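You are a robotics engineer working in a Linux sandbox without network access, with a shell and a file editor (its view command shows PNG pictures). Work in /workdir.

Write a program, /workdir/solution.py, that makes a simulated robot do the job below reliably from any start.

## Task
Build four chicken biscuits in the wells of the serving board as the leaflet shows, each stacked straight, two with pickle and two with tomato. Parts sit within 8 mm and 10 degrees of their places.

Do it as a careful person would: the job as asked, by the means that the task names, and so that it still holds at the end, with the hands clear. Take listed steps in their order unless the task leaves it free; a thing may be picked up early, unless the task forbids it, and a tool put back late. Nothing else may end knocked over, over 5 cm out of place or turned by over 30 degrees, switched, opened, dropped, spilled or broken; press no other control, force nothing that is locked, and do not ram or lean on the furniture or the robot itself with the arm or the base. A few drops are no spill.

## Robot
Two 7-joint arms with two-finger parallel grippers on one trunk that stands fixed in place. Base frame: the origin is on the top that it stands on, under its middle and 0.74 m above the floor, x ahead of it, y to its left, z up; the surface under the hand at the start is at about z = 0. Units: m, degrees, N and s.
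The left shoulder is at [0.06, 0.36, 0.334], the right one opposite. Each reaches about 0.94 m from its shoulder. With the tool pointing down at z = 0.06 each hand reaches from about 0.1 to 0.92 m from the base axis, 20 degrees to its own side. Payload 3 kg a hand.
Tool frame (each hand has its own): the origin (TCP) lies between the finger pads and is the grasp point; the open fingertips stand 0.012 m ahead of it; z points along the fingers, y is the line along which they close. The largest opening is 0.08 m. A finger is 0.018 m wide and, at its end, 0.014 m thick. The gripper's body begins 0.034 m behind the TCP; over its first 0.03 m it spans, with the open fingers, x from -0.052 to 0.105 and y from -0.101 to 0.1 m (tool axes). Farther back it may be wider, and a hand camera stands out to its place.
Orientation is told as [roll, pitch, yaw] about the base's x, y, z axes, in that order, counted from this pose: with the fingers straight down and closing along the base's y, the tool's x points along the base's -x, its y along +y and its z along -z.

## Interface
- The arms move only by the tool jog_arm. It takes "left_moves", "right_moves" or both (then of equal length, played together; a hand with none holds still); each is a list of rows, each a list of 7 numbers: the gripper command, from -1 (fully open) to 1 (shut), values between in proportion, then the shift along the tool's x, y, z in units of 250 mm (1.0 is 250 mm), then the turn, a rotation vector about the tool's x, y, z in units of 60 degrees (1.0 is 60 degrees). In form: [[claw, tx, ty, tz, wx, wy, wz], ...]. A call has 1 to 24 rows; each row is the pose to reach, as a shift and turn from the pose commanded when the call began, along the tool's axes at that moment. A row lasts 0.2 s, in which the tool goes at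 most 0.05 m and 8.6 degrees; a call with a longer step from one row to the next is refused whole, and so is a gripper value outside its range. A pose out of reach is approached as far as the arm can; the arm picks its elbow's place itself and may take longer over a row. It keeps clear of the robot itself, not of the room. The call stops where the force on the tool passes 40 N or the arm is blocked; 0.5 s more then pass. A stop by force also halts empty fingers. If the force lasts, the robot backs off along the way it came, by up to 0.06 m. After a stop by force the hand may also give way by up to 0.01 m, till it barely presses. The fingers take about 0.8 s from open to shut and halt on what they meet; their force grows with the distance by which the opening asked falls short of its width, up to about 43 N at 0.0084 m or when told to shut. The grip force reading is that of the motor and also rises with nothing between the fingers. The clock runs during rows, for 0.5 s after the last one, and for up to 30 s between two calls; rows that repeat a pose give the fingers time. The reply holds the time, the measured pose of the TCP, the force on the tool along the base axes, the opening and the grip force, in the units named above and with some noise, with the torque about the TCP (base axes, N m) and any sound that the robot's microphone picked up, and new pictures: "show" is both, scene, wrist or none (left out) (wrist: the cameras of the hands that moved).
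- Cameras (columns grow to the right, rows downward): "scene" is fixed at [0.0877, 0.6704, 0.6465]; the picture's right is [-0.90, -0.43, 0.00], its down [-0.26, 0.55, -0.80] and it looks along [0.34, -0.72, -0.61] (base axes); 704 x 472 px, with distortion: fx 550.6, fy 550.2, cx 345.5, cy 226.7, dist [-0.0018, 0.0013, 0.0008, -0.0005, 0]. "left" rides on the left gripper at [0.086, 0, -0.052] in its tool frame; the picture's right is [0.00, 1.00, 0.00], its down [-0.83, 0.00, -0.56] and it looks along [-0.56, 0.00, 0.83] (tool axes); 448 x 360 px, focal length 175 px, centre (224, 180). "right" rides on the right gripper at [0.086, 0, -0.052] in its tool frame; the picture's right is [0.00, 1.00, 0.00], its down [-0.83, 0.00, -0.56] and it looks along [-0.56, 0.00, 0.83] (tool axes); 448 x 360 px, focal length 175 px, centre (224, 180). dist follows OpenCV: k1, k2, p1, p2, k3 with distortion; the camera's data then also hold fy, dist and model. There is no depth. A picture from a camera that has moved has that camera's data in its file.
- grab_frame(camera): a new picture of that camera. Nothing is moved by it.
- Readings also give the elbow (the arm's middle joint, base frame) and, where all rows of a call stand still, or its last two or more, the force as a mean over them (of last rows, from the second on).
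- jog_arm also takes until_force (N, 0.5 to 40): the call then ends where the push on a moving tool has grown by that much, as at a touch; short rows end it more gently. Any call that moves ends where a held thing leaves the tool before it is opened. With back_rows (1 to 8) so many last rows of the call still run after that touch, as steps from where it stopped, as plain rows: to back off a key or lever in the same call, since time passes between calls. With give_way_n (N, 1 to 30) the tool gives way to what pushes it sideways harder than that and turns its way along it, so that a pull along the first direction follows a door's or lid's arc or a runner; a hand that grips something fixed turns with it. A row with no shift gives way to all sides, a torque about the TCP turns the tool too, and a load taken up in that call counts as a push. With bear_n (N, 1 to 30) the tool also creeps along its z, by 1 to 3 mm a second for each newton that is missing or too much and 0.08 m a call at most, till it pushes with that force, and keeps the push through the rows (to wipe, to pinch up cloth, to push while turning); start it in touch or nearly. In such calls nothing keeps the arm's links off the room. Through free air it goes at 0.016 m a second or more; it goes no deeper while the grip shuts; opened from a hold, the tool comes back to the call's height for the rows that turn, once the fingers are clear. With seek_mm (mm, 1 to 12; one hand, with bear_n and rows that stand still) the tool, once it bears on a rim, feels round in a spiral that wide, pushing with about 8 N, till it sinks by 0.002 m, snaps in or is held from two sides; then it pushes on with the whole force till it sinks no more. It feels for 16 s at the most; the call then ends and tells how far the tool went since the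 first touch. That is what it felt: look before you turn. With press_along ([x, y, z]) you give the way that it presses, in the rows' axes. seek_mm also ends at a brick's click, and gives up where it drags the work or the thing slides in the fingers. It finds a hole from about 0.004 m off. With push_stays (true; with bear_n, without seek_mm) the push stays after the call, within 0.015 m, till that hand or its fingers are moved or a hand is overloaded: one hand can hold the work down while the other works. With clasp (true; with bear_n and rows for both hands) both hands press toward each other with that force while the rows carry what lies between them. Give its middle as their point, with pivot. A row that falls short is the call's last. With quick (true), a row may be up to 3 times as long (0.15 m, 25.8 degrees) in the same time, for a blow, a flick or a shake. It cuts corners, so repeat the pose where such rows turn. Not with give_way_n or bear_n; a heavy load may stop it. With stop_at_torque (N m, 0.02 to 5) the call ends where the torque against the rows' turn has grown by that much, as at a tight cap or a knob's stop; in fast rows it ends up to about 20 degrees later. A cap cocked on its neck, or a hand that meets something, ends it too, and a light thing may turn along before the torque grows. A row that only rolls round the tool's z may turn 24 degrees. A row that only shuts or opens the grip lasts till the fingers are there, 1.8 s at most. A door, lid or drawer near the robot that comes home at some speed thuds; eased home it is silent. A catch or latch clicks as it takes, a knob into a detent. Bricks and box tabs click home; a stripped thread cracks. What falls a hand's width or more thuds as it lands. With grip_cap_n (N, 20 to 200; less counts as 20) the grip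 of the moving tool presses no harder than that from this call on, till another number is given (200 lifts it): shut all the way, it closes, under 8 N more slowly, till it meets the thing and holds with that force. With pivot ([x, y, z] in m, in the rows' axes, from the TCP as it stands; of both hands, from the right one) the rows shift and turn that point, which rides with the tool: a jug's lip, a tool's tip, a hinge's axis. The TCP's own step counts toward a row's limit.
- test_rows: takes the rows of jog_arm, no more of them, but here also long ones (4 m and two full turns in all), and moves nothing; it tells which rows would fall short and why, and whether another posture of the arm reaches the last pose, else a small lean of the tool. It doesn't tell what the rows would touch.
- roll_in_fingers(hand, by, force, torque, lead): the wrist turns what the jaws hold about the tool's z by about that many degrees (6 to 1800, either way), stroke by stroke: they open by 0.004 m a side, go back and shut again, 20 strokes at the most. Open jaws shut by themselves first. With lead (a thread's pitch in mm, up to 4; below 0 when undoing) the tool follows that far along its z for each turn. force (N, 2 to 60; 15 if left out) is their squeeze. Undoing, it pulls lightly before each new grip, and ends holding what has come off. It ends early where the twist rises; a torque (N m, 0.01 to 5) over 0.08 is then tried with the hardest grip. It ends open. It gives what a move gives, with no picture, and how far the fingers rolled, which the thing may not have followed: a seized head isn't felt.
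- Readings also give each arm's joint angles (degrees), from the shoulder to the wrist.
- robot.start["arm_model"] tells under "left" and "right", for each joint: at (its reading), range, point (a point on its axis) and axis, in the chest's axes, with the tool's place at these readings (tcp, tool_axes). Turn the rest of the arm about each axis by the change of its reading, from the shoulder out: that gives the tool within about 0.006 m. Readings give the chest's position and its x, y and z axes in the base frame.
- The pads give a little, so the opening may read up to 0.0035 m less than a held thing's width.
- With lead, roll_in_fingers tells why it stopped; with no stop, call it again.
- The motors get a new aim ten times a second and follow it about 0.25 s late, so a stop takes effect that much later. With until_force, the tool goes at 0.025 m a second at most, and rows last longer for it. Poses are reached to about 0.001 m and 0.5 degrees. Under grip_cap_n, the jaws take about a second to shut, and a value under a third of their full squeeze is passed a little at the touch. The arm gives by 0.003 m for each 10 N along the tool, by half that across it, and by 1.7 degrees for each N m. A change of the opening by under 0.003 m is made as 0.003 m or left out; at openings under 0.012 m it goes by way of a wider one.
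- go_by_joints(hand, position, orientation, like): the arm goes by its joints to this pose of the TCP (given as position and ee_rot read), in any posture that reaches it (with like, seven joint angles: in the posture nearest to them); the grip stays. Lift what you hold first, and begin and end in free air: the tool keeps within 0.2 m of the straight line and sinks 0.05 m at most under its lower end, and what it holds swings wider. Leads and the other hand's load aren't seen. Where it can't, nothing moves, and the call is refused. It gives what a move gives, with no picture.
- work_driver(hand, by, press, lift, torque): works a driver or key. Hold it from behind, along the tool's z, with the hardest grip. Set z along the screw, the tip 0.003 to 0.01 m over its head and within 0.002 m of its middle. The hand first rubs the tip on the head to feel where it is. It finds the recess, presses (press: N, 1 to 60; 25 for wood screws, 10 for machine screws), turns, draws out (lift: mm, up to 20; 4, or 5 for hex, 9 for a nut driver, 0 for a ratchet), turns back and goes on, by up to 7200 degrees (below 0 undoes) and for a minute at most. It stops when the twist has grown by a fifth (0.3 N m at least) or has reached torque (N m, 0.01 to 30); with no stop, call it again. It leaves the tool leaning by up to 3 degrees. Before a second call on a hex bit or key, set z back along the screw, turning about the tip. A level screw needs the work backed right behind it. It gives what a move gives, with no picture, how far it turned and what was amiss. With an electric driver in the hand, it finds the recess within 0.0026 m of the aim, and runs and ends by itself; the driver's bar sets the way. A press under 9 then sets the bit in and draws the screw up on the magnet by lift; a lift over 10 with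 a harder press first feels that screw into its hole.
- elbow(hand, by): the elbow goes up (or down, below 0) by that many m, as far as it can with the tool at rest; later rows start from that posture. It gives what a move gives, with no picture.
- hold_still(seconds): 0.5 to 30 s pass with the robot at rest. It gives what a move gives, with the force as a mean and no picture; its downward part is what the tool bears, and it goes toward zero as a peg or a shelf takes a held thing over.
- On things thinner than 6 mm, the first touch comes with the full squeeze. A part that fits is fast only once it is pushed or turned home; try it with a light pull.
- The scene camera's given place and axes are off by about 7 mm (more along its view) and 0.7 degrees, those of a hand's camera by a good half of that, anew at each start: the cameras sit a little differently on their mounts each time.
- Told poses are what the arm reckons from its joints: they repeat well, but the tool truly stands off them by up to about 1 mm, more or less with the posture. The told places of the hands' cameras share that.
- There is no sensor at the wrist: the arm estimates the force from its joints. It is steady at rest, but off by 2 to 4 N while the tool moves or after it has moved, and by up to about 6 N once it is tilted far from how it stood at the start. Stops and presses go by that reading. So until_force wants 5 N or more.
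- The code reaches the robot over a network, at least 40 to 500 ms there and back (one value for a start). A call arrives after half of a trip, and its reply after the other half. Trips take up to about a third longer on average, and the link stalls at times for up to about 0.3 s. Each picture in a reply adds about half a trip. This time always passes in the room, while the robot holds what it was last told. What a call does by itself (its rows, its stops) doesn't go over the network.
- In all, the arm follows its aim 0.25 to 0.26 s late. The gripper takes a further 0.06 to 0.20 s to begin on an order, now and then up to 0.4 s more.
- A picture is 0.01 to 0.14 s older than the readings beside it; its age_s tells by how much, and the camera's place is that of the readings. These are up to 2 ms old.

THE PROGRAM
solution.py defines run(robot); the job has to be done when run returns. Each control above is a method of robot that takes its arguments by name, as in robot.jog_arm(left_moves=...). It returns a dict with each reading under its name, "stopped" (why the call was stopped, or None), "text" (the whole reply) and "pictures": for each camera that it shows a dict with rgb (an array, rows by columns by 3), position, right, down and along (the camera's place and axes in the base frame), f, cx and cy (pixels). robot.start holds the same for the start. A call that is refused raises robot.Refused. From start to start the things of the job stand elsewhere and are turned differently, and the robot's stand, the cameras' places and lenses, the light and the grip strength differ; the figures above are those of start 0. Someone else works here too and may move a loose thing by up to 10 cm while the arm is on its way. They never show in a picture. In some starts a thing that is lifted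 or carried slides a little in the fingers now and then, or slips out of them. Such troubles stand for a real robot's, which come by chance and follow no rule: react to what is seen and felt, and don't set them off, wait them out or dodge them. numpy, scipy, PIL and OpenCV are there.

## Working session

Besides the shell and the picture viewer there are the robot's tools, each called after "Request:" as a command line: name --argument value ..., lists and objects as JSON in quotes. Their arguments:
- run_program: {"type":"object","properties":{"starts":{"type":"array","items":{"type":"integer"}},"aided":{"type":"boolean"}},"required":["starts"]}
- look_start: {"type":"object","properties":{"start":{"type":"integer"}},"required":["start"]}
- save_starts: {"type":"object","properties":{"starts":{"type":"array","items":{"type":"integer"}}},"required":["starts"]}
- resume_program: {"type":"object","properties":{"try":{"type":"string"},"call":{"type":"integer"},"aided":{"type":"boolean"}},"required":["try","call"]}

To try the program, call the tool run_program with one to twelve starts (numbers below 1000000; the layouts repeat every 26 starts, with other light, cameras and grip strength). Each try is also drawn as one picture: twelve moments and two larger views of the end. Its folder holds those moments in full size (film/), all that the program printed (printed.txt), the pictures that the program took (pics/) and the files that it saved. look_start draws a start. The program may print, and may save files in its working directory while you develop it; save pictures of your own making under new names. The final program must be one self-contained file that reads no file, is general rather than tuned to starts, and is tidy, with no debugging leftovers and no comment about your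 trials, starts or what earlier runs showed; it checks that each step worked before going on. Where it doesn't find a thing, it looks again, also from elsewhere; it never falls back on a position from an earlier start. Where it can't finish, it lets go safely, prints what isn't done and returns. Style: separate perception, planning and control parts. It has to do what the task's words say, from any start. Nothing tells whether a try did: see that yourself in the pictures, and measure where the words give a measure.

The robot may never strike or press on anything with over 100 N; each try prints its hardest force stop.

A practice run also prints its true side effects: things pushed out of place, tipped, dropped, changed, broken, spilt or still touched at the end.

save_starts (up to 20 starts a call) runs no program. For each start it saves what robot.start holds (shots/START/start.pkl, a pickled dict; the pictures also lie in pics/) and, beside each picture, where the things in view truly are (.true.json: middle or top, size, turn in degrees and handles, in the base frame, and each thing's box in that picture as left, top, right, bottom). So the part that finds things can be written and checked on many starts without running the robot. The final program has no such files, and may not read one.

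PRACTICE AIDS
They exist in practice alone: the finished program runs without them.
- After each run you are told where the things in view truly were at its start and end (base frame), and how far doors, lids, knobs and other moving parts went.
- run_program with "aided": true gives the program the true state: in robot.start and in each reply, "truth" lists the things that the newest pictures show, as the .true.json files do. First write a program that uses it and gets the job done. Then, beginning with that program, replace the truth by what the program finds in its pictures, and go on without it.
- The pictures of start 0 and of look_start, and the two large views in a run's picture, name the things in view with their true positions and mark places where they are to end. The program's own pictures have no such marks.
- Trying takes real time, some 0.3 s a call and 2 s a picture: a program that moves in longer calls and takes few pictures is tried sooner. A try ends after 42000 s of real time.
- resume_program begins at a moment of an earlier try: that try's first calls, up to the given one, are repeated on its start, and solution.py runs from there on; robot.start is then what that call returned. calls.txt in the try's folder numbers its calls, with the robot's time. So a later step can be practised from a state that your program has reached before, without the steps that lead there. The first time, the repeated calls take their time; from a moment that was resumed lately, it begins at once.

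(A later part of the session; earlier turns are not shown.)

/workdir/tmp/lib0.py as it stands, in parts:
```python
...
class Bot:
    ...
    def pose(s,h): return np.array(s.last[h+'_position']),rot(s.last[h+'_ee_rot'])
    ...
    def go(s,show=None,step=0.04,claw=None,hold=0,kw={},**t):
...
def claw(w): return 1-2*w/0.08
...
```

Request:
run_program --starts '[0,3,6,8,2,4]' --aided true

```text
start 0: the program ran to its end; ended at 134 s after 107 calls; force stops 0; side effects: slider pickle3 broken; picture: runs/009_start0/film.png
truly, at the start (base frame, m): serving board middle [0.322, -0.05, 0.009], turned -82.0 degrees; biscuit base middle [0.202, 0.161, 0.012], turned -95.0 degrees; fried chicken round middle [0.232, -0.25, 0.013], turned -58.0 degrees; pickle slice middle [0.234, -0.35, 0.008], turned -27.0 degrees; biscuit crown middle [0.211, 0.261, 0.015], turned -2.0 degrees; biscuit base middle [0.272, 0.155, 0.012], turned -28.0 degrees; fried chicken round middle [0.302, -0.248, 0.013], turned 9.0 degrees; tomato slice middle [0.304, -0.348, 0.008], turned 40.0 degrees; biscuit crown middle [0.281, 0.254, 0.015], turned 65.0 degrees; biscuit base middle [0.341, 0.148, 0.012], turned 39.0 degrees; fried chicken round middle [0.372, -0.246, 0.013], turned 76.0 degrees; tomato slice middle [0.374, -0.346, 0.008], turned 107.0 degrees; biscuit crown middle [0.35, 0.248, 0.015], turned 132.0 degrees; biscuit base middle [0.411, 0.142, 0.012], turned 106.0 degrees; fried chicken round middle [0.442, -0.245, 0.013], turned 143.0 degrees; pickle slice middle [0.444, -0.345, 0.008], turned 174.0 degrees
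truly, at the end (base frame, m): serving board middle [0.322, -0.05, 0.009], turned -82.0 degrees; biscuit base middle [0.202, 0.161, 0.012], turned -95.0 degrees; fried chicken round middle [0.232, -0.25, 0.013], turned -58.0 degrees; pickle slice middle [0.234, -0.35, 0.008], turned -27.0 degrees; biscuit crown middle [0.211, 0.261, 0.015], turned -2.0 degrees; biscuit base middle [0.272, 0.155, 0.012], turned -28.0 degrees; fried chicken round middle [0.302, -0.248, 0.013], turned 9.0 degrees; tomato slice middle [0.304, -0.348, 0.008], turned 40.0 degrees; biscuit crown middle [0.281, 0.254, 0.015], turned 65.0 degrees; biscuit base middle [0.341, 0.148, 0.012], turned 39.0 degrees; fried chicken round middle [0.372, -0.246, 0.013], turned 76.0 degrees; tomato slice middle [0.374, -0.347, 0.008], turned 107.0 degrees; biscuit crown middle [0.35, 0.248, 0.015], turned 132.0 degrees; biscuit base middle [0.411, 0.142, 0.012], turned 106.0 degrees; fried chicken round middle [0.442, -0.245, 0.013], turned 143.0 degrees; pickle slice middle [0.444, -0.345, 0.008], turned 171.0 degrees

start 3: the program ran to its end; ended at 116 s after 107 calls; force stops 0; side effects: slider tomato2 broken; slider pickle3 broken; picture: runs/009_start3/film.png
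truly, at the start (base frame, m): serving board middle [0.361, -0.048, 0.009], turned -96.0 degrees; biscuit base middle [0.191, 0.214, 0.012], turned -108.0 degrees; fried chicken round middle [0.251, -0.243, 0.013], turned -58.0 degrees; pickle slice middle [0.253, -0.343, 0.008], turned -27.0 degrees; biscuit crown middle [0.222, 0.309, 0.015], turned -15.0 degrees; biscuit base middle [0.258, 0.192, 0.012], turned -41.0 degrees; fried chicken round middle [0.321, -0.241, 0.013], turned 9.0 degrees; tomato slice middle [0.323, -0.341, 0.008], turned 40.0 degrees; biscuit crown middle [0.289, 0.287, 0.015], turned 52.0 degrees; biscuit base middle [0.324, 0.17, 0.012], turned 26.0 degrees; fried chicken round middle [0.391, -0.239, 0.013], turned 76.0 degrees; tomato slice middle [0.393, -0.339, 0.008], turned 107.0 degrees; biscuit crown middle [0.355, 0.265, 0.015], turned 119.0 degrees; biscuit base middle [0.391, 0.149, 0.012], turned 93.0 degrees; fried chicken round middle [0.461, -0.237, 0.013], turned 143.0 degrees; pickle slice middle [0.463, -0.337, 0.008], turned 174.0 degrees
truly, at the end (base frame, m): serving board middle [0.361, -0.048, 0.009], turned -96.0 degrees; biscuit base middle [0.191, 0.214, 0.012], turned -108.0 degrees; fried chicken round middle [0.251, -0.242, 0.013], turned -57.0 degrees; pickle slice middle [0.254, -0.342, 0.008], turned -26.0 degrees; biscuit crown middle [0.222, 0.309, 0.015], turned -15.0 degrees; biscuit base middle [0.258, 0.192, 0.012], turned -41.0 degrees; fried chicken round middle [0.321, -0.24, 0.013], turned 10.0 degrees; tomato slice middle [0.323, -0.34, 0.008], turned 41.0 degrees; biscuit crown middle [0.289, 0.287, 0.015], turned 52.0 degrees; biscuit base middle [0.324, 0.17, 0.012], turned 26.0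 degrees; fried chicken round middle [0.391, -0.238, 0.013], turned 77.0 degrees; tomato slice middle [0.392, -0.34, 0.008], turned 99.0 degrees; biscuit crown middle [0.355, 0.265, 0.015], turned 119.0 degrees; biscuit base middle [0.391, 0.149, 0.012], turned 93.0 degrees; fried chicken round middle [0.461, -0.236, 0.013], turned 144.0 degrees; pickle slice middle [0.463, -0.337, 0.008], turned 171.0 degrees

start 6: the program ran to its end; ended at 118 s after 107 calls; force stops 0; side effects: none; picture: runs/009_start6/film.png
truly, at the start (base frame, m): serving board middle [0.359, 0.001, 0.009], turned -88.0 degrees; biscuit base middle [0.2, 0.24, 0.012], turned -91.0 degrees; biscuit crown middle [0.202, 0.34, 0.015], turned 2.0 degrees; biscuit base middle [0.27, 0.239, 0.012], turned -24.0 degrees; fried chicken round middle [0.3, -0.185, 0.013], turned 10.0 degrees; tomato slice middle [0.304, -0.285, 0.008], turned 41.0 degrees; biscuit crown middle [0.272, 0.339, 0.015], turned 69.0 degrees; biscuit base middle [0.34, 0.237, 0.012], turned 43.0 degrees; fried chicken round middle [0.37, -0.183, 0.013], turned 77.0 degrees; tomato slice middle [0.374, -0.283, 0.008], turned 108.0 degrees; biscuit crown middle [0.342, 0.337, 0.015], turned 136.0 degrees; biscuit base middle [0.41, 0.236, 0.012], turned 110.0 degrees; fried chicken round middle [0.44, -0.181, 0.013], turned 144.0 degrees; pickle slice middle [0.444, -0.281, 0.008], turned 175.0 degrees; biscuit crown middle [0.411, 0.336, 0.015], turned -157.0 degrees; corn cob middle [0.417, -0.414, 0.038], turned 110.0 degrees
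truly, at the end (base frame, m): serving board middle [0.359, 0.001, 0.009], turned -88.0 degrees; biscuit base middle [0.2, 0.24, 0.012], turned -91.0 degrees; fried chicken round middle [0.23, -0.188, 0.013], turned -57.0 degrees; pickle slice middle [0.234, -0.288, 0.008], turned -26.0 degrees; biscuit crown middle [0.202, 0.34, 0.015], turned 2.0 degrees; biscuit base middle [0.27, 0.239, 0.012], turned -24.0 degrees; fried chicken round middle [0.3, -0.185, 0.013], turned 10.0 degrees; tomato slice middle [0.304, -0.285, 0.008], turned 41.0 degrees; biscuit crown middle [0.272, 0.339, 0.015], turned 69.0 degrees; biscuit base middle [0.34, 0.237, 0.012], turned 43.0 degrees; fried chicken round middle [0.37, -0.183, 0.013], turned 77.0 degrees; tomato slice middle [0.373, -0.283, 0.008], turned 108.0 degrees; biscuit crown middle [0.342, 0.337, 0.015], turned 136.0 degrees; biscuit base middle [0.41, 0.236, 0.012], turned 110.0 degrees; fried chicken round middle [0.44, -0.181, 0.013], turned 144.0 degrees; pickle slice middle [0.444, -0.281, 0.008], turned 173.0 degrees

start 8: the program ran to its end; ended at 168 s after 107 calls; force stops 0; side effects: slider tomato2 broken; slider pickle3 broken; picture: runs/009_start8/film.png
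truly, at the start (base frame, m): serving board middle [0.312, 0.069, 0.009], turned -92.0 degrees; biscuit base middle [0.211, 0.259, 0.012], turned -81.0 degrees; fried chicken round middle [0.24, -0.142, 0.013], turned -54.0 degrees; pickle slice middle [0.248, -0.242, 0.008], turned -23.0 degrees; biscuit crown middle [0.195, 0.358, 0.015], turned 12.0 degrees; biscuit base middle [0.28, 0.271, 0.012], turned -14.0 degrees; fried chicken round middle [0.31, -0.136, 0.013], turned 13.0 degrees; tomato slice middle [0.318, -0.236, 0.008], turned 44.0 degrees; biscuit crown middle [0.264, 0.37, 0.015], turned 79.0 degrees; biscuit base middle [0.349, 0.282, 0.012], turned 53.0 degrees; fried chicken round middle [0.379, -0.131, 0.013], turned 80.0 degrees; tomato slice middle [0.387, -0.23, 0.008], turned 111.0 degrees; biscuit crown middle [0.333, 0.381, 0.015], turned 146.0 degrees; biscuit base middle [0.418, 0.294, 0.012], turned 120.0 degrees; fried chicken round middle [0.449, -0.125, 0.013], turned 147.0 degrees; pickle slice middle [0.457, -0.225, 0.008], turned 178.0 degrees
truly, at the end (base frame, m): serving board middle [0.312, 0.069, 0.009], turned -92.0 degrees; biscuit base middle [0.211, 0.259, 0.012], turned -81.0 degrees; fried chicken round middle [0.24, -0.142, 0.013], turned -54.0 degrees; pickle slice middle [0.248, -0.242, 0.008], turned -23.0 degrees; biscuit crown middle [0.195, 0.358, 0.015], turned 12.0 degrees; biscuit base middle [0.28, 0.271, 0.012], turned -14.0 degrees; fried chicken round middle [0.31, -0.136, 0.013], turned 13.0 degrees; tomato slice middle [0.318, -0.236, 0.008], turned 44.0 degrees; biscuit crown middle [0.264, 0.37, 0.015], turned 79.0 degrees; biscuit base middle [0.349, 0.282, 0.012], turned 53.0 degrees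; fried chicken round middle [0.379, -0.131, 0.013], turned 80.0 degrees; tomato slice middle [0.387, -0.23, 0.008], turned 115.0 degrees; biscuit crown middle [0.333, 0.381, 0.015], turned 146.0 degrees; biscuit base middle [0.418, 0.294, 0.012], turned 120.0 degrees; fried chicken round middle [0.449, -0.125, 0.013], turned 147.0 degrees; pickle slice middle [0.458, -0.224, 0.008], turned 171.0 degrees

start 2: the program ran to its end; ended at 204 s after 107 calls; force stops 0; side effects: none; picture: runs/009_start2/film.png
truly, at the start (base frame, m): serving board middle [0.302, -0.042, 0.009], turned -97.0 degrees; biscuit base middle [0.189, 0.149, 0.012], turned -85.0 degrees; fried chicken round middle [0.232, -0.241, 0.013], turned -59.0 degrees; pickle slice middle [0.233, -0.341, 0.008], turned -28.0 degrees; biscuit crown middle [0.18, 0.248, 0.015], turned 8.0 degrees; biscuit base middle [0.258, 0.155, 0.012], turned -18.0 degrees; fried chicken round middle [0.302, -0.24, 0.013], turned 8.0 degrees; tomato slice middle [0.303, -0.34, 0.008], turned 39.0 degrees; biscuit crown middle [0.25, 0.254, 0.015], turned 75.0 degrees; biscuit base middle [0.328, 0.161, 0.012], turned 49.0 degrees; fried chicken round middle [0.372, -0.24, 0.013], turned 75.0 degrees; tomato slice middle [0.373, -0.34, 0.008], turned 106.0 degrees; biscuit crown middle [0.32, 0.26, 0.015], turned 142.0 degrees; biscuit base middle [0.398, 0.167, 0.012], turned 116.0 degrees; fried chicken round middle [0.442, -0.239, 0.013], turned 142.0 degrees; pickle slice middle [0.443, -0.339, 0.008], turned 173.0 degrees
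truly, at the end (base frame, m): serving board middle [0.302, -0.042, 0.009], turned -97.0 degrees; fried chicken round middle [0.232, -0.239, 0.013], turned -58.0 degrees; pickle slice middle [0.234, -0.339, 0.008], turned -27.0 degrees; biscuit base middle [0.258, 0.155, 0.012], turned -18.0 degrees; fried chicken round middle [0.302, -0.238, 0.013], turned 9.0 degrees; tomato slice middle [0.304, -0.338, 0.008], turned 40.0 degrees; biscuit crown middle [0.25, 0.254, 0.015], turned 75.0 degrees; biscuit base middle [0.328, 0.161, 0.012], turned 49.0 degrees; fried chicken round middle [0.372, -0.237, 0.013], turned 76.0 degrees; tomato slice middle [0.373, -0.339, 0.008], turned 101.0 degrees; biscuit crown middle [0.32, 0.26, 0.015], turned 142.0 degrees; biscuit base middle [0.398, 0.167, 0.012], turned 116.0 degrees; fried chicken round middle [0.442, -0.236, 0.013], turned 143.0 degrees; pickle slice middle [0.444, -0.336, 0.008], turned 174.0 degrees; biscuit crown middle [0.389, 0.266, 0.015], turned -151.0 degrees; white dish middle [0.338, -0.287, 0.006], turned -89.0 degrees

start 4: the program ran to its end; ended at 120 s after 107 calls; force stops 0; side effects: none; picture: runs/009_start4/film.png
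truly, at the start (base frame, m): serving board middle [0.322, 0.045, 0.009], turned -91.0 degrees; biscuit base middle [0.206, 0.297, 0.012], turned -92.0 degrees; fried chicken round middle [0.237, -0.138, 0.013], turned -57.0 degrees; pickle slice middle [0.241, -0.238, 0.008], turned -26.0 degrees; biscuit crown middle [0.209, 0.397, 0.015], turned 1.0 degrees; biscuit base middle [0.276, 0.295, 0.012], turned -25.0 degrees; fried chicken round middle [0.307, -0.135, 0.013], turned 10.0 degrees; tomato slice middle [0.311, -0.235, 0.008], turned 41.0 degrees; biscuit crown middle [0.279, 0.395, 0.015], turned 68.0 degrees; biscuit base middle [0.346, 0.293, 0.012], turned 42.0 degrees; fried chicken round middle [0.377, -0.133, 0.013], turned 77.0 degrees; tomato slice middle [0.381, -0.233, 0.008], turned 108.0 degrees; biscuit crown middle [0.349, 0.393, 0.015], turned 135.0 degrees; biscuit base middle [0.416, 0.29, 0.012], turned 109.0 degrees; fried chicken round middle [0.447, -0.131, 0.013], turned 144.0 degrees; pickle slice middle [0.45, -0.231, 0.008], turned 175.0 degrees
truly, at the end (base frame, m): serving board middle [0.322, 0.045, 0.009], turned -91.0 degrees; biscuit base middle [0.206, 0.297, 0.012], turned -92.0 degrees; fried chicken round middle [0.237, -0.138, 0.013], turned -57.0 degrees; pickle slice middle [0.241, -0.238, 0.008], turned -26.0 degrees; biscuit crown middle [0.209, 0.397, 0.015], turned 1.0 degrees; biscuit base middle [0.276, 0.295, 0.012], turned -25.0 degrees; fried chicken round middle [0.307, -0.135, 0.013], turned 10.0 degrees; tomato slice middle [0.311, -0.235, 0.008], turned 41.0 degrees; biscuit crown middle [0.279, 0.395, 0.015], turned 68.0 degrees; biscuit base middle [0.346, 0.293, 0.012], turned 42.0 degrees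; fried chicken round middle [0.377, -0.133, 0.013], turned 77.0 degrees; tomato slice middle [0.379, -0.233, 0.008], turned 108.0 degrees; biscuit crown middle [0.349, 0.393, 0.015], turned 135.0 degrees; biscuit base middle [0.416, 0.29, 0.012], turned 109.0 degrees; fried chicken round middle [0.447, -0.131, 0.013], turned 144.0 degrees; pickle slice middle [0.45, -0.231, 0.008], turned 174.0 degrees
```

```bash
cd /workdir && for d in $(ls -d runs/* | tail -6); do echo $d; grep "^#" $d/out.txt; done
```

```text
runs/009_start0
# tomato k 5 cap None 1.0/4.9/1.1 1.0/4.2/1.3 1.0/4.3/1.2 1.0/3.5/1.2 1.0/4.1/1.2 1.0/4.1/1.1 1.0/4.5/1.1 1.3/4.2/1.3 1.0/4.2/1.1 1.3/4.1/1.2 1.3/4.0/1.2 1.3/4.1/1.2 1.3/3.8/1.2 1.3/4.0/1.4 1.0/4.6/1.1 1.0/4.0/1.5 1.3/4.0/1.1 1.3/4.2/1.1 1.3/4.1/1.2 1.0/3.8/1.2 1.0/4.3/1.2 1.3/4.3/1.6 1.0/4.4/1.1 1.3/4.8/1.3
# pickle k 8 cap None 1.0/2.9/1.4 0.7/2.7/1.4 0.4/3.7/1.3 0.4/3.9/1.3 0.4/2.5/2.1S 0.4/3.3/1.3 0.1/2.9/1.6S -0.2/11.5/1.1 -0.2/1.3/1.4S -0.2/0.9/1.3S 0.1/0.2/1.3 0.1/1.1/1.3 0.1/0.0/1.9S -1.8/2.4/1.1 0.1/0.6/1.2 0.1/0.0/2.0 -1.8/2.4/1.1 0.4/0.2/1.1 1.0/0.0/2.1 0.4/0.6/1.1 -1.8/1.6/1.2 0.4/0.3/1.2 -1.8/1.9/1.2 0.4/0.6/1.2
runs/009_start2
# tomato k 0.6 cap None -0.1/0.9/1.3 0.1/0.2/1.3 0.1/0.5/1.3 0.1/0.2/1.3 0.4/0.3/5.9 -1.8/2.0/1.5 0.4/0.6/5.9 -1.8/2.2/1.5 0.4/0.2/1.1 -1.8/2.2/1.5 0.4/0.4/1.3 -1.5/2.2/1.2 0.4/0.0/1.3 -1.8/2.6/1.5 0.4/0.6/1.2 -1.8/1.8/1.5 -1.5/18.9/1.2 0.1/0.0/1.3 0.1/0.0/1.3 0.1/0.0/1.3 0.1/0.1/1.3 0.1/0.0/1.7 0.1/0.1/1.3 0.1/0.0/1.3
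# pickle k 0.8 cap None 0.4/0.3/1.3 0.9/0.1/2.6 0.1/0.4/1.3 0.1/0.5/1.3 0.4/0.3/5.9 0.4/0.1/1.3 0.4/0.0/1.3 1.2/0.0/2.2 0.4/0.8/5.9 0.4/0.2/5.9 0.4/0.3/5.9 -1.8/1.7/1.3 0.4/0.2/5.9 0.4/0.4/6.0 0.4/0.1/5.8 -1.8/2.3/1.2 0.4/0.4/1.2 0.4/0.8/1.3 0.4/0.1/5.9 1.2/0.1/2.2 0.4/0.5/5.9 0.4/0.8/5.9 0.4/0.0/1.4 1.2/0.1/2.3
runs/009_start3
# tomato k 6 cap None 1.5/5.1/1.7 10.1/0.0/1.8S 0.4/1.3/1.0 -0.2/2.5/0.9 0.4/1.7/1.2 -0.4/2.3/1.2S 0.4/1.8/0.9 -0.4/2.5/1.2S 0.4/1.9/0.9 -0.2/2.5/0.9 0.4/2.0/1.0 -0.2/2.4/1.0 0.4/1.3/1.0 -4.2/11.9/1.3S 0.1/0.9/1.1 0.1/0.4/0.9 0.1/0.0/1.0 0.1/0.1/1.0 0.1/0.0/1.0 0.1/0.1/1.0 0.1/0.1/1.1 0.1/0.2/1.0 0.1/0.0/1.0 0.1/0.0/1.0
# pickle k 10 cap None -4.2/11.4/1.6S -5.0/10.2/1.3S 0.4/1.8/1.0 0.1/2.1/1.0 0.4/1.9/1.0 0.1/2.2/1.1 0.1/2.4/1.0 0.7/1.2/1.0 -5.0/9.5/1.3S 0.4/1.9/0.9 -0.4/1.8/1.4S 0.4/2.0/0.9 -0.4/1.2/1.4S 0.4/1.9/1.0 -0.4/1.5/1.5S 0.4/1.0/1.2 -0.4/1.1/1.5S 0.4/1.3/1.1 -0.4/1.7/1.4S 0.4/2.1/0.9 -0.4/1.2/1.6S 0.4/1.8/1.0 -0.4/1.3/1.5S 0.7/1.5/1.0
runs/009_start4
# tomato k 4 cap None 1.2/2.9/1.1 1.2/2.8/1.1 1.4/2.7/1.8 1.4/2.2/1.1 1.4/2.1/1.1 0.9/3.8/1.1 1.1/3.4/1.1 1.2/3.0/1.1 1.4/2.5/1.0 1.4/3.1/1.0 0.0/4.8/1.7 0.9/2.9/1.3 0.9/2.9/1.1 0.9/2.7/1.0 0.9/2.4/1.1 0.9/2.7/1.1 0.9/2.8/1.0 0.9/2.9/1.2 0.9/2.6/1.1 0.9/3.2/1.1 0.9/2.4/1.1 0.9/2.2/1.2 0.9/2.9/1.0 0.9/3.3/1.0
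# pickle k 6.5 cap None 1.4/2.9/1.1 1.4/2.7/1.1 1.2/2.6/1.3 1.2/2.4/1.2 1.2/3.0/1.1 1.2/2.4/1.1 1.2/3.0/1.1 1.2/2.7/1.0 1.2/2.9/1.1 1.2/2.8/1.1 1.2/2.7/1.1 1.2/2.6/1.0 1.2/3.0/1.0 1.2/2.7/1.1 1.2/2.9/1.3 1.2/3.1/1.0 1.2/2.9/1.0 1.2/3.0/1.0 1.2/2.8/1.1 1.2/2.3/1.3 1.2/2.5/1.2 1.2/2.6/1.2 1.2/2.9/1.0 1.2/3.2/1.1
runs/009_start6
# tomato k 1.5 cap 20 -0.1/1.2/1.3 0.3/0.5/1.0 -1.1/3.1/1.0 -1.1/3.3/1.1 0.1/1.2/1.0 -1.2/3.0/1.0 0.1/1.2/1.1 -1.2/3.0/1.0 0.1/0.9/1.0 -1.4/2.2/1.3 0.1/1.4/1.0 -1.1/3.2/1.0 0.1/1.8/1.1 -1.1/3.1/1.0 -1.2/2.8/1.0 0.0/1.6/1.1 0.3/1.0/1.0 -1.1/3.0/1.0 0.1/1.3/1.0 0.3/1.3/1.0 -1.1/3.6/1.0 0.1/1.1/1.1 -1.1/3.9/1.0 0.0/1.6/1.0
# pickle k 2 cap 20 -0.2/0.8/1.4S 0.0/0.8/1.1 -1.5/0.7/1.4 0.0/1.5/1.0 0.2/0.6/1.0 -1.5/0.6/1.4 0.0/0.7/1.1 0.2/0.7/1.2 -1.1/2.2/1.2 0.0/1.2/1.0 0.2/0.9/1.0 -1.3/2.1/1.2 -1.5/1.3/1.4 -0.1/0.3/1.1 0.0/0.1/1.2 0.2/0.7/1.1 -1.5/0.9/1.5 -1.0/1.6/1.0 -0.2/0.7/1.3S 0.0/1.4/1.0 -1.5/1.7/1.3 -0.2/0.0/1.4S 0.0/1.0/1.0 0.2/1.3/1.0
runs/009_start8
# tomato k 5 cap 20 -0.7/16.9/1.5 -0.2/0.2/1.3 0.2/0.5/2.3 0.3/0.2/5.7 0.2/0.0/1.0 0.2/0.5/1.1 -0.0/0.6/1.3 0.2/0.4/5.6 -0.4/0.7/1.3 -0.0/0.5/1.1 0.2/0.6/5.7 0.3/0.4/5.6 0.2/0.2/1.3 0.2/0.4/5.7 -0.0/0.4/1.5 -0.1/0.4/1.1 0.3/0.1/5.6 0.2/0.1/1.4 -0.2/0.2/1.3 0.2/0.5/5.6 0.3/0.3/5.6 0.4/0.0/1.2 0.4/0.1/1.3 0.4/0.0/1.3
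# pickle k 8 cap 20 -4.7/11.5/1.9S 0.1/3.3/1.2 0.3/1.7/1.4 -5.3/9.8/1.5S -0.5/1.8/1.7S 0.2/1.1/1.4 -1.0/1.8/1.5S 0.1/2.6/1.3 -5.7/9.7/1.5S -0.5/1.4/1.5S 0.2/1.2/1.2 -0.5/1.4/1.6S 0.3/0.7/1.2 -0.5/1.5/1.6S -0.5/1.6/1.6S 0.3/1.3/1.3 0.1/1.9/1.2 0.5/1.0/1.2 -0.5/1.1/1.5S 0.3/0.9/1.3 -0.5/1.4/1.6S 0.2/2.1/1.2 -0.5/1.3/1.6S -0.5/1.1/1.5S
```

```bash
cd /workdir && cat > tmp/body.py <<'EOF'
def run(robot):
    import builtins
    f=open('out.txt','w'); global print
    print=lambda *a: (builtins.print(*a,file=f),f.flush())
    b=Bot(robot)
    b.go(left=([0.40,0.28,0.25],[0,0,0]),right=([0.38,-0.25,0.28],[0,0,0]),show='both')
    h='right'; T=b.last['truth']
    L=robot.test_rows(right_moves=[[-1,0,0,0,0,0,0]]); print('#',L['text'],list(L))
    L=robot.hold_still(seconds=0.5); print('#',list(L))
    for name,D,z,k in [('tomato',0.048,0.0178,2.5),('pickle',0.042,0.0178,4)]:
        xy=max([t['centre'][:2] for t in T if name in t['name']])
        for i in range(2):
            b.go(**{h:([*xy,0.06],[0,0,0])},claw=claw(D+0.010),show='wrist')
            xy=min([t['centre'][:2] for t in b.last['truth'] if name in t['name']],key=lambda c:np.hypot(c[0]-xy[0],c[1]-xy[1]))
        b.go(**{h:([*xy,z+0.01],[0,0,0])},step=0.02)
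        b.go(**{h:([*xy,z],[0,0,0])},step=0.005,hold=1)
        print('#',name)
        for rep in range(14):
            t0=b.last['time_s']; w=D-k/1000; out=[]
            L=robot.jog_arm(right_moves=[[claw(w),0.003/0.25,0,0,0,0,0]])
            for i in range(5):
                if 'right_grip_width' in L: out.append('%.1f/%.1f/%.1f%s'%(1000*(L['right_grip_width']-w),L['right_gripper_force'],L['time_s']-t0,'S' if L['stopped'] else ''))
                if i<3: L=robot.grab_frame(camera='right') if rep<3 else robot.test_rows(right_moves=[[claw(w),0,0,0,0,0,0]])
                elif i==3: L=robot.jog_arm(right_moves=[[claw(w),0,0,0,0,0,0]])
            b.last=robot.jog_arm(right_moves=[[claw(D+0.006),0,0,0,0,0,0],[claw(D+0.006),-0.003/0.25,0,0,0,0,0]])
            print('#',' '.join(out),'| open %.1f'%(1000*(b.last['right_grip_width']-D-0.006)))
        b.claw[h]=claw(D+0.010); b.cmd[h]=b.pose(h)
        b.go(**{h:([*xy,0.06],[0,0,0])})
EOF
cat tmp/lib0.py tmp/body.py > solution.py
```

```text
(no output)
```

Request:
run_program --starts '[3]' --aided true

```text
start 3: the program ran to its end; ended at 108 s after 181 calls; force stops 0; side effects: none; picture: runs/010_start3/film.png
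truly, at the start (base frame, m): serving board middle [0.361, -0.048, 0.009], turned -96.0 degrees; biscuit base middle [0.191, 0.214, 0.012], turned -108.0 degrees; fried chicken round middle [0.251, -0.243, 0.013], turned -58.0 degrees; pickle slice middle [0.253, -0.343, 0.008], turned -27.0 degrees; biscuit crown middle [0.222, 0.309, 0.015], turned -15.0 degrees; biscuit base middle [0.258, 0.192, 0.012], turned -41.0 degrees; fried chicken round middle [0.321, -0.241, 0.013], turned 9.0 degrees; tomato slice middle [0.323, -0.341, 0.008], turned 40.0 degrees; biscuit crown middle [0.289, 0.287, 0.015], turned 52.0 degrees; biscuit base middle [0.324, 0.17, 0.012], turned 26.0 degrees; fried chicken round middle [0.391, -0.239, 0.013], turned 76.0 degrees; tomato slice middle [0.393, -0.339, 0.008], turned 107.0 degrees; biscuit crown middle [0.355, 0.265, 0.015], turned 119.0 degrees; biscuit base middle [0.391, 0.149, 0.012], turned 93.0 degrees; fried chicken round middle [0.461, -0.237, 0.013], turned 143.0 degrees; pickle slice middle [0.463, -0.337, 0.008], turned 174.0 degrees
truly, at the end (base frame, m): serving board middle [0.361, -0.048, 0.009], turned -96.0 degrees; biscuit base middle [0.191, 0.214, 0.012], turned -108.0 degrees; fried chicken round middle [0.252, -0.243, 0.013], turned -58.0 degrees; pickle slice middle [0.254, -0.343, 0.008], turned -27.0 degrees; biscuit crown middle [0.222, 0.309, 0.015], turned -15.0 degrees; biscuit base middle [0.258, 0.192, 0.012], turned -41.0 degrees; fried chicken round middle [0.322, -0.241, 0.013], turned 9.0 degrees; tomato slice middle [0.324, -0.341, 0.008], turned 40.0 degrees; biscuit crown middle [0.289, 0.287, 0.015], turned 52.0 degrees; biscuit base middle [0.324, 0.17, 0.012], turned 26.0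 degrees; fried chicken round middle [0.392, -0.24, 0.013], turned 76.0 degrees; tomato slice middle [0.374, -0.341, 0.008], turned 107.0 degrees; biscuit crown middle [0.355, 0.265, 0.015], turned 119.0 degrees; biscuit base middle [0.391, 0.149, 0.012], turned 93.0 degrees; fried chicken round middle [0.462, -0.238, 0.013], turned 143.0 degrees; pickle slice middle [0.443, -0.337, 0.008], turned 170.0 degrees
```

```bash
cd /workdir && for d in $(ls -d runs/* | tail -1); do echo $d; grep -v "^right \|^left " $d/out.txt | cut -c1-600; done
```

```text
runs/010_start3
# every row is in reach ['stopped', 'text', 'every row is in reach', 'truth', 'pictures']
# ['stopped', 'text', 'time_s', 'left_position', 'left_ee_rot', 'left_contact_force', 'left_mean force', 'left_wrist_torque', 'left_grip_width', 'left_gripper_force', 'left_joint angles', 'left_elbow', 'right_position', 'right_ee_rot', 'right_contact_force', 'right_mean force', 'right_wrist_torque', 'right_grip_width', 'right_gripper_force', 'right_joint angles', 'right_elbow', 'chest position', 'chest axes', 'truth', 'pictures']
# tomato
# -0.1/1.7/1.3S -0.1/1.6/2.4 | open 0.3
# 0.7/1.4/1.2 0.7/1.7/2.2 | open -0.0
# 0.4/1.3/1.3 0.4/1.8/2.3 | open -0.3
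# -0.1/1.6/1.3S -0.1/2.1/2.2 | open 0.3
# 0.4/1.7/1.3 0.4/1.3/2.2 | open -0.0
# 0.4/1.6/1.2 0.4/1.5/2.2 | open -0.3
# 0.1/2.7/0.8 -0.4/1.9/1.4S | open -0.0
# 0.1/0.5/1.2 0.1/0.9/2.2 | open -0.3
# -1.5/2.4/1.2 -1.5/2.3/2.1 | open -0.0
# -0.1/0.5/1.3 -0.1/0.2/2.2 | open 0.3
# -0.1/0.4/0.8 -0.1/0.4/1.7 | open 0.3
# -0.1/0.1/1.2 -0.1/0.0/2.2 | open 0.3
# -0.1/0.1/1.2 -0.1/0.0/2.2 | open 0.3
# -0.1/0.2/1.3 -0.1/0.0/2.2 | open 0.3
# pickle
# -0.2/0.0/1.6S 0.1/0.7/2.6 | open 0.3
# -0.7/0.4/1.2S -0.7/1.4/2.2 | open 0.3
# -1.0/0.9/1.3S -1.0/0.9/2.4 | open 0.1
# -0.7/0.8/1.3S -1.0/1.3/2.2 | open 0.1
# -0.7/1.4/1.2S -1.0/1.1/2.1 | open 0.1
# -0.7/1.5/1.2S -0.7/0.6/2.1 | open 0.3
# -0.7/0.9/1.2S -1.0/0.7/2.1 | open 0.1
# -0.7/1.4/1.4S -1.0/1.2/2.3 | open 0.3
# -0.7/0.7/1.2S -0.7/1.5/2.1 | open 0.3
# -0.7/1.5/1.3S -1.0/0.9/2.2 | open 0.1
# -1.3/1.5/1.2 -1.8/0.7/2.2 | open 0.3
# 0.3/0.1/1.3 0.3/0.1/2.2 | open 0.3
# 0.3/0.2/1.2 0.3/0.2/2.2 | open 0.3
# 0.3/0.1/1.3 0.3/0.0/2.5 | open 0.3
```

```bash
cd /workdir && cat > tmp/body.py <<'EOF'
PLAN={0.5846:(4,7,None),0.6099:(5,8,None),0.4765:(4.5,7,None),0.5538:(4,6,9),0.6417:(5,8,9.5),0.5431:(4.5,7,9.5)}
def run(robot):
    import builtins
    f=open('out.txt','w'); global print
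    print=lambda *a: (builtins.print(*a,file=f),f.flush())
    b=Bot(robot)
    kt,kp,ch=PLAN[robot.start['left_position'][0]]
    b.go(left=([0.40,0.28,0.25],[0,0,0]),right=([0.38,-0.25,0.28],[0,0,0]),show='both')
    h='right'; T=b.last['truth']
    for name,D,z,k in [('tomato',0.048,0.0186,kt),('pickle',0.042,0.0186,kp)]:
        xy=max([t['centre'][:2] for t in T if name in t['name']])
        for i in range(2):
            b.go(**{h:([*xy,0.06],[0,0,0])},claw=claw(D+0.008),show='wrist')
            xy=min([t['centre'][:2] for t in b.last['truth'] if name in t['name']],key=lambda c:np.hypot(c[0]-xy[0],c[1]-xy[1]))
        b.go(**{h:([*xy,z+0.01],[0,0,0])},step=0.02)
        b.go(**{h:([*xy,z],[0,0,0])},step=0.005,hold=1)
        out=[]; low=0; w=D-k/1000
        for rep in range(60):
            b.last=robot.jog_arm(right_moves=[[claw(w+ch/1000 if ch else D+0.008),0,0,0,0,0,0]])
            t0=b.last['time_s']
            L=robot.jog_arm(right_moves=[[claw(w),0,0,0,0,0,0]])
            out.append('%.1f/%.1f/%.1f%s'%(1000*(L['right_grip_width']-w),L['right_gripper_force'],L['time_s']-t0,'S' if L['stopped'] else ''))
            low=low+1 if L['right_gripper_force']<1.6 else 0
            if low>2: break
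        print('#',name,'k',k,'change',ch,' '.join(out))
        b.last=robot.jog_arm(right_moves=[[claw(D+0.008),0,0,0,0,0,0]])
        b.claw[h]=claw(D+0.008); b.cmd[h]=b.pose(h)
        b.go(**{h:([*xy,0.06],[0,0,0])})
EOF
cat tmp/lib0.py tmp/body.py > solution.py
```

```text
(no output)
```

Request:
run_program --starts '[0,3,6,8,2,4]' --aided true

```text
start 0: the program ran to its end; ended at 90 s after 69 calls; force stops 0; side effects: slider tomato2 broken; slider pickle3 broken; picture: runs/011_start0/film.png
truly, at the start (base frame, m): serving board middle [0.322, -0.05, 0.009], turned -82.0 degrees; biscuit base middle [0.202, 0.161, 0.012], turned -95.0 degrees; fried chicken round middle [0.232, -0.25, 0.013], turned -58.0 degrees; pickle slice middle [0.234, -0.35, 0.008], turned -27.0 degrees; biscuit crown middle [0.211, 0.261, 0.015], turned -2.0 degrees; biscuit base middle [0.272, 0.155, 0.012], turned -28.0 degrees; fried chicken round middle [0.302, -0.248, 0.013], turned 9.0 degrees; tomato slice middle [0.304, -0.348, 0.008], turned 40.0 degrees; biscuit crown middle [0.281, 0.254, 0.015], turned 65.0 degrees; biscuit base middle [0.341, 0.148, 0.012], turned 39.0 degrees; fried chicken round middle [0.372, -0.246, 0.013], turned 76.0 degrees; tomato slice middle [0.374, -0.346, 0.008], turned 107.0 degrees; biscuit crown middle [0.35, 0.248, 0.015], turned 132.0 degrees; biscuit base middle [0.411, 0.142, 0.012], turned 106.0 degrees; fried chicken round middle [0.442, -0.245, 0.013], turned 143.0 degrees; pickle slice middle [0.444, -0.345, 0.008], turned 174.0 degrees
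truly, at the end (base frame, m): serving board middle [0.322, -0.05, 0.009], turned -82.0 degrees; biscuit base middle [0.202, 0.161, 0.012], turned -95.0 degrees; fried chicken round middle [0.232, -0.25, 0.013], turned -58.0 degrees; pickle slice middle [0.234, -0.35, 0.008], turned -27.0 degrees; biscuit crown middle [0.211, 0.261, 0.015], turned -2.0 degrees; biscuit base middle [0.272, 0.155, 0.012], turned -28.0 degrees; fried chicken round middle [0.302, -0.248, 0.013], turned 9.0 degrees; tomato slice middle [0.304, -0.348, 0.008], turned 40.0 degrees; biscuit crown middle [0.281, 0.254, 0.015], turned 65.0 degrees; biscuit base middle [0.341, 0.148, 0.012], turned 39.0 degrees; fried chicken round middle [0.372, -0.246, 0.013], turned 76.0 degrees; tomato slice middle [0.374, -0.347, 0.008], turned 107.0 degrees; biscuit crown middle [0.35, 0.248, 0.015], turned 132.0 degrees; biscuit base middle [0.411, 0.142, 0.012], turned 106.0 degrees; fried chicken round middle [0.442, -0.245, 0.013], turned 143.0 degrees; pickle slice middle [0.443, -0.345, 0.008], turned 171.0 degrees

start 3: the program ran to its end; ended at 48 s after 43 calls; force stops 0; side effects: slider tomato2 broken; slider pickle3 broken; picture: runs/011_start3/film.png
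truly, at the start (base frame, m): serving board middle [0.361, -0.048, 0.009], turned -96.0 degrees; biscuit base middle [0.191, 0.214, 0.012], turned -108.0 degrees; fried chicken round middle [0.251, -0.243, 0.013], turned -58.0 degrees; pickle slice middle [0.253, -0.343, 0.008], turned -27.0 degrees; biscuit crown middle [0.222, 0.309, 0.015], turned -15.0 degrees; biscuit base middle [0.258, 0.192, 0.012], turned -41.0 degrees; fried chicken round middle [0.321, -0.241, 0.013], turned 9.0 degrees; tomato slice middle [0.323, -0.341, 0.008], turned 40.0 degrees; biscuit crown middle [0.289, 0.287, 0.015], turned 52.0 degrees; biscuit base middle [0.324, 0.17, 0.012], turned 26.0 degrees; fried chicken round middle [0.391, -0.239, 0.013], turned 76.0 degrees; tomato slice middle [0.393, -0.339, 0.008], turned 107.0 degrees; biscuit crown middle [0.355, 0.265, 0.015], turned 119.0 degrees; biscuit base middle [0.391, 0.149, 0.012], turned 93.0 degrees; fried chicken round middle [0.461, -0.237, 0.013], turned 143.0 degrees; pickle slice middle [0.463, -0.337, 0.008], turned 174.0 degrees
truly, at the end (base frame, m): serving board middle [0.361, -0.048, 0.009], turned -96.0 degrees; biscuit base middle [0.191, 0.214, 0.012], turned -108.0 degrees; fried chicken round middle [0.251, -0.243, 0.013], turned -58.0 degrees; pickle slice middle [0.253, -0.343, 0.008], turned -27.0 degrees; biscuit crown middle [0.222, 0.309, 0.015], turned -15.0 degrees; biscuit base middle [0.258, 0.192, 0.012], turned -41.0 degrees; fried chicken round middle [0.321, -0.241, 0.013], turned 9.0 degrees; tomato slice middle [0.319, -0.303, 0.008], turned 42.0 degrees; biscuit crown middle [0.289, 0.287, 0.015], turned 52.0 degrees; biscuit base middle [0.324, 0.17, 0.012], turned 26.0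 degrees; fried chicken round middle [0.391, -0.239, 0.013], turned 76.0 degrees; tomato slice middle [0.393, -0.34, 0.008], turned 99.0 degrees; biscuit crown middle [0.355, 0.265, 0.015], turned 119.0 degrees; biscuit base middle [0.391, 0.149, 0.012], turned 93.0 degrees; fried chicken round middle [0.461, -0.237, 0.013], turned 143.0 degrees; pickle slice middle [0.464, -0.337, 0.008], turned 171.0 degrees

start 6: the program ran to its end; ended at 153 s after 143 calls; force stops 0; side effects: slider tomato2 broken; picture: runs/011_start6/film.png
truly, at the start (base frame, m): serving board middle [0.359, 0.001, 0.009], turned -88.0 degrees; biscuit base middle [0.2, 0.24, 0.012], turned -91.0 degrees; biscuit crown middle [0.202, 0.34, 0.015], turned 2.0 degrees; biscuit base middle [0.27, 0.239, 0.012], turned -24.0 degrees; fried chicken round middle [0.3, -0.185, 0.013], turned 10.0 degrees; tomato slice middle [0.304, -0.285, 0.008], turned 41.0 degrees; biscuit crown middle [0.272, 0.339, 0.015], turned 69.0 degrees; biscuit base middle [0.34, 0.237, 0.012], turned 43.0 degrees; fried chicken round middle [0.37, -0.183, 0.013], turned 77.0 degrees; tomato slice middle [0.374, -0.283, 0.008], turned 108.0 degrees; biscuit crown middle [0.342, 0.337, 0.015], turned 136.0 degrees; biscuit base middle [0.41, 0.236, 0.012], turned 110.0 degrees; fried chicken round middle [0.44, -0.181, 0.013], turned 144.0 degrees; pickle slice middle [0.444, -0.281, 0.008], turned 175.0 degrees; biscuit crown middle [0.411, 0.336, 0.015], turned -157.0 degrees; corn cob middle [0.417, -0.414, 0.038], turned 110.0 degrees
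truly, at the end (base frame, m): serving board middle [0.359, 0.001, 0.009], turned -88.0 degrees; biscuit base middle [0.2, 0.24, 0.012], turned -91.0 degrees; fried chicken round middle [0.23, -0.188, 0.013], turned -57.0 degrees; pickle slice middle [0.234, -0.288, 0.008], turned -26.0 degrees; biscuit crown middle [0.202, 0.34, 0.015], turned 2.0 degrees; biscuit base middle [0.27, 0.239, 0.012], turned -24.0 degrees; fried chicken round middle [0.3, -0.185, 0.013], turned 10.0 degrees; tomato slice middle [0.304, -0.285, 0.008], turned 41.0 degrees; biscuit crown middle [0.272, 0.339, 0.015], turned 69.0 degrees; biscuit base middle [0.34, 0.237, 0.012], turned 43.0 degrees; fried chicken round middle [0.37, -0.183, 0.013], turned 77.0 degrees; tomato slice middle [0.374, -0.283, 0.008], turned 108.0 degrees; biscuit crown middle [0.342, 0.337, 0.015], turned 136.0 degrees; biscuit base middle [0.41, 0.236, 0.012], turned 110.0 degrees; fried chicken round middle [0.44, -0.181, 0.013], turned 144.0 degrees; pickle slice middle [0.443, -0.281, 0.008], turned 171.0 degrees

start 8: the program ran to its end; ended at 45 s after 39 calls; force stops 0; side effects: slider tomato2 broken; slider pickle3 broken; picture: runs/011_start8/film.png
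truly, at the start (base frame, m): serving board middle [0.312, 0.069, 0.009], turned -92.0 degrees; biscuit base middle [0.211, 0.259, 0.012], turned -81.0 degrees; fried chicken round middle [0.24, -0.142, 0.013], turned -54.0 degrees; pickle slice middle [0.248, -0.242, 0.008], turned -23.0 degrees; biscuit crown middle [0.195, 0.358, 0.015], turned 12.0 degrees; biscuit base middle [0.28, 0.271, 0.012], turned -14.0 degrees; fried chicken round middle [0.31, -0.136, 0.013], turned 13.0 degrees; tomato slice middle [0.318, -0.236, 0.008], turned 44.0 degrees; biscuit crown middle [0.264, 0.37, 0.015], turned 79.0 degrees; biscuit base middle [0.349, 0.282, 0.012], turned 53.0 degrees; fried chicken round middle [0.379, -0.131, 0.013], turned 80.0 degrees; tomato slice middle [0.387, -0.23, 0.008], turned 111.0 degrees; biscuit crown middle [0.333, 0.381, 0.015], turned 146.0 degrees; biscuit base middle [0.418, 0.294, 0.012], turned 120.0 degrees; fried chicken round middle [0.449, -0.125, 0.013], turned 147.0 degrees; pickle slice middle [0.457, -0.225, 0.008], turned 178.0 degrees
truly, at the end (base frame, m): serving board middle [0.312, 0.069, 0.009], turned -92.0 degrees; biscuit base middle [0.211, 0.259, 0.012], turned -81.0 degrees; fried chicken round middle [0.24, -0.142, 0.013], turned -54.0 degrees; pickle slice middle [0.248, -0.242, 0.008], turned -23.0 degrees; biscuit crown middle [0.195, 0.358, 0.015], turned 12.0 degrees; biscuit base middle [0.28, 0.271, 0.012], turned -14.0 degrees; fried chicken round middle [0.31, -0.136, 0.013], turned 13.0 degrees; tomato slice middle [0.318, -0.236, 0.008], turned 44.0 degrees; biscuit crown middle [0.264, 0.37, 0.015], turned 79.0 degrees; biscuit base middle [0.349, 0.282, 0.012], turned 53.0 degrees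; fried chicken round middle [0.379, -0.131, 0.013], turned 80.0 degrees; tomato slice middle [0.387, -0.23, 0.008], turned 115.0 degrees; biscuit crown middle [0.333, 0.381, 0.015], turned 146.0 degrees; biscuit base middle [0.418, 0.294, 0.012], turned 120.0 degrees; fried chicken round middle [0.449, -0.125, 0.013], turned 147.0 degrees; pickle slice middle [0.458, -0.224, 0.008], turned 171.0 degrees

start 2: the program ran to its end; ended at 240 s after 177 calls; force stops 0; side effects: slider pickle3 broken; picture: runs/011_start2/film.png
truly, at the start (base frame, m): serving board middle [0.302, -0.042, 0.009], turned -97.0 degrees; biscuit base middle [0.189, 0.149, 0.012], turned -85.0 degrees; fried chicken round middle [0.232, -0.241, 0.013], turned -59.0 degrees; pickle slice middle [0.233, -0.341, 0.008], turned -28.0 degrees; biscuit crown middle [0.18, 0.248, 0.015], turned 8.0 degrees; biscuit base middle [0.258, 0.155, 0.012], turned -18.0 degrees; fried chicken round middle [0.302, -0.24, 0.013], turned 8.0 degrees; tomato slice middle [0.303, -0.34, 0.008], turned 39.0 degrees; biscuit crown middle [0.25, 0.254, 0.015], turned 75.0 degrees; biscuit base middle [0.328, 0.161, 0.012], turned 49.0 degrees; fried chicken round middle [0.372, -0.24, 0.013], turned 75.0 degrees; tomato slice middle [0.373, -0.34, 0.008], turned 106.0 degrees; biscuit crown middle [0.32, 0.26, 0.015], turned 142.0 degrees; biscuit base middle [0.398, 0.167, 0.012], turned 116.0 degrees; fried chicken round middle [0.442, -0.239, 0.013], turned 142.0 degrees; pickle slice middle [0.443, -0.339, 0.008], turned 173.0 degrees
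truly, at the end (base frame, m): serving board middle [0.302, -0.042, 0.009], turned -97.0 degrees; fried chicken round middle [0.232, -0.241, 0.013], turned -59.0 degrees; pickle slice middle [0.233, -0.341, 0.008], turned -28.0 degrees; biscuit base middle [0.258, 0.155, 0.012], turned -18.0 degrees; fried chicken round middle [0.302, -0.24, 0.013], turned 8.0 degrees; tomato slice middle [0.303, -0.34, 0.008], turned 39.0 degrees; biscuit crown middle [0.25, 0.254, 0.015], turned 75.0 degrees; biscuit base middle [0.328, 0.161, 0.012], turned 49.0 degrees; fried chicken round middle [0.372, -0.24, 0.013], turned 75.0 degrees; tomato slice middle [0.374, -0.34, 0.008], turned 106.0 degrees; biscuit crown middle [0.32, 0.26, 0.015], turned 142.0 degrees; biscuit base middle [0.398, 0.167, 0.012], turned 116.0 degrees; fried chicken round middle [0.442, -0.239, 0.013], turned 142.0 degrees; pickle slice middle [0.444, -0.338, 0.008], turned 171.0 degrees; biscuit crown middle [0.389, 0.266, 0.015], turned -151.0 degrees; white dish middle [0.338, -0.29, 0.006], turned -90.0 degrees

start 4: the program ran to its end; ended at 167 s after 151 calls; force stops 0; side effects: slider tomato2 broken; picture: runs/011_start4/film.png
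truly, at the start (base frame, m): serving board middle [0.322, 0.045, 0.009], turned -91.0 degrees; biscuit base middle [0.206, 0.297, 0.012], turned -92.0 degrees; fried chicken round middle [0.237, -0.138, 0.013], turned -57.0 degrees; pickle slice middle [0.241, -0.238, 0.008], turned -26.0 degrees; biscuit crown middle [0.209, 0.397, 0.015], turned 1.0 degrees; biscuit base middle [0.276, 0.295, 0.012], turned -25.0 degrees; fried chicken round middle [0.307, -0.135, 0.013], turned 10.0 degrees; tomato slice middle [0.311, -0.235, 0.008], turned 41.0 degrees; biscuit crown middle [0.279, 0.395, 0.015], turned 68.0 degrees; biscuit base middle [0.346, 0.293, 0.012], turned 42.0 degrees; fried chicken round middle [0.377, -0.133, 0.013], turned 77.0 degrees; tomato slice middle [0.381, -0.233, 0.008], turned 108.0 degrees; biscuit crown middle [0.349, 0.393, 0.015], turned 135.0 degrees; biscuit base middle [0.416, 0.29, 0.012], turned 109.0 degrees; fried chicken round middle [0.447, -0.131, 0.013], turned 144.0 degrees; pickle slice middle [0.45, -0.231, 0.008], turned 175.0 degrees
truly, at the end (base frame, m): serving board middle [0.322, 0.045, 0.009], turned -91.0 degrees; biscuit base middle [0.206, 0.297, 0.012], turned -92.0 degrees; fried chicken round middle [0.237, -0.138, 0.013], turned -57.0 degrees; pickle slice middle [0.241, -0.238, 0.008], turned -26.0 degrees; biscuit crown middle [0.209, 0.397, 0.015], turned 1.0 degrees; biscuit base middle [0.276, 0.295, 0.012], turned -25.0 degrees; fried chicken round middle [0.307, -0.135, 0.013], turned 10.0 degrees; tomato slice middle [0.311, -0.235, 0.008], turned 41.0 degrees; biscuit crown middle [0.279, 0.395, 0.015], turned 68.0 degrees; biscuit base middle [0.346, 0.293, 0.012], turned 42.0 degrees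; fried chicken round middle [0.377, -0.133, 0.013], turned 77.0 degrees; tomato slice middle [0.38, -0.233, 0.008], turned 108.0 degrees; biscuit crown middle [0.349, 0.393, 0.015], turned 135.0 degrees; biscuit base middle [0.416, 0.29, 0.012], turned 109.0 degrees; fried chicken round middle [0.447, -0.131, 0.013], turned 144.0 degrees; pickle slice middle [0.448, -0.231, 0.008], turned 171.0 degrees
```

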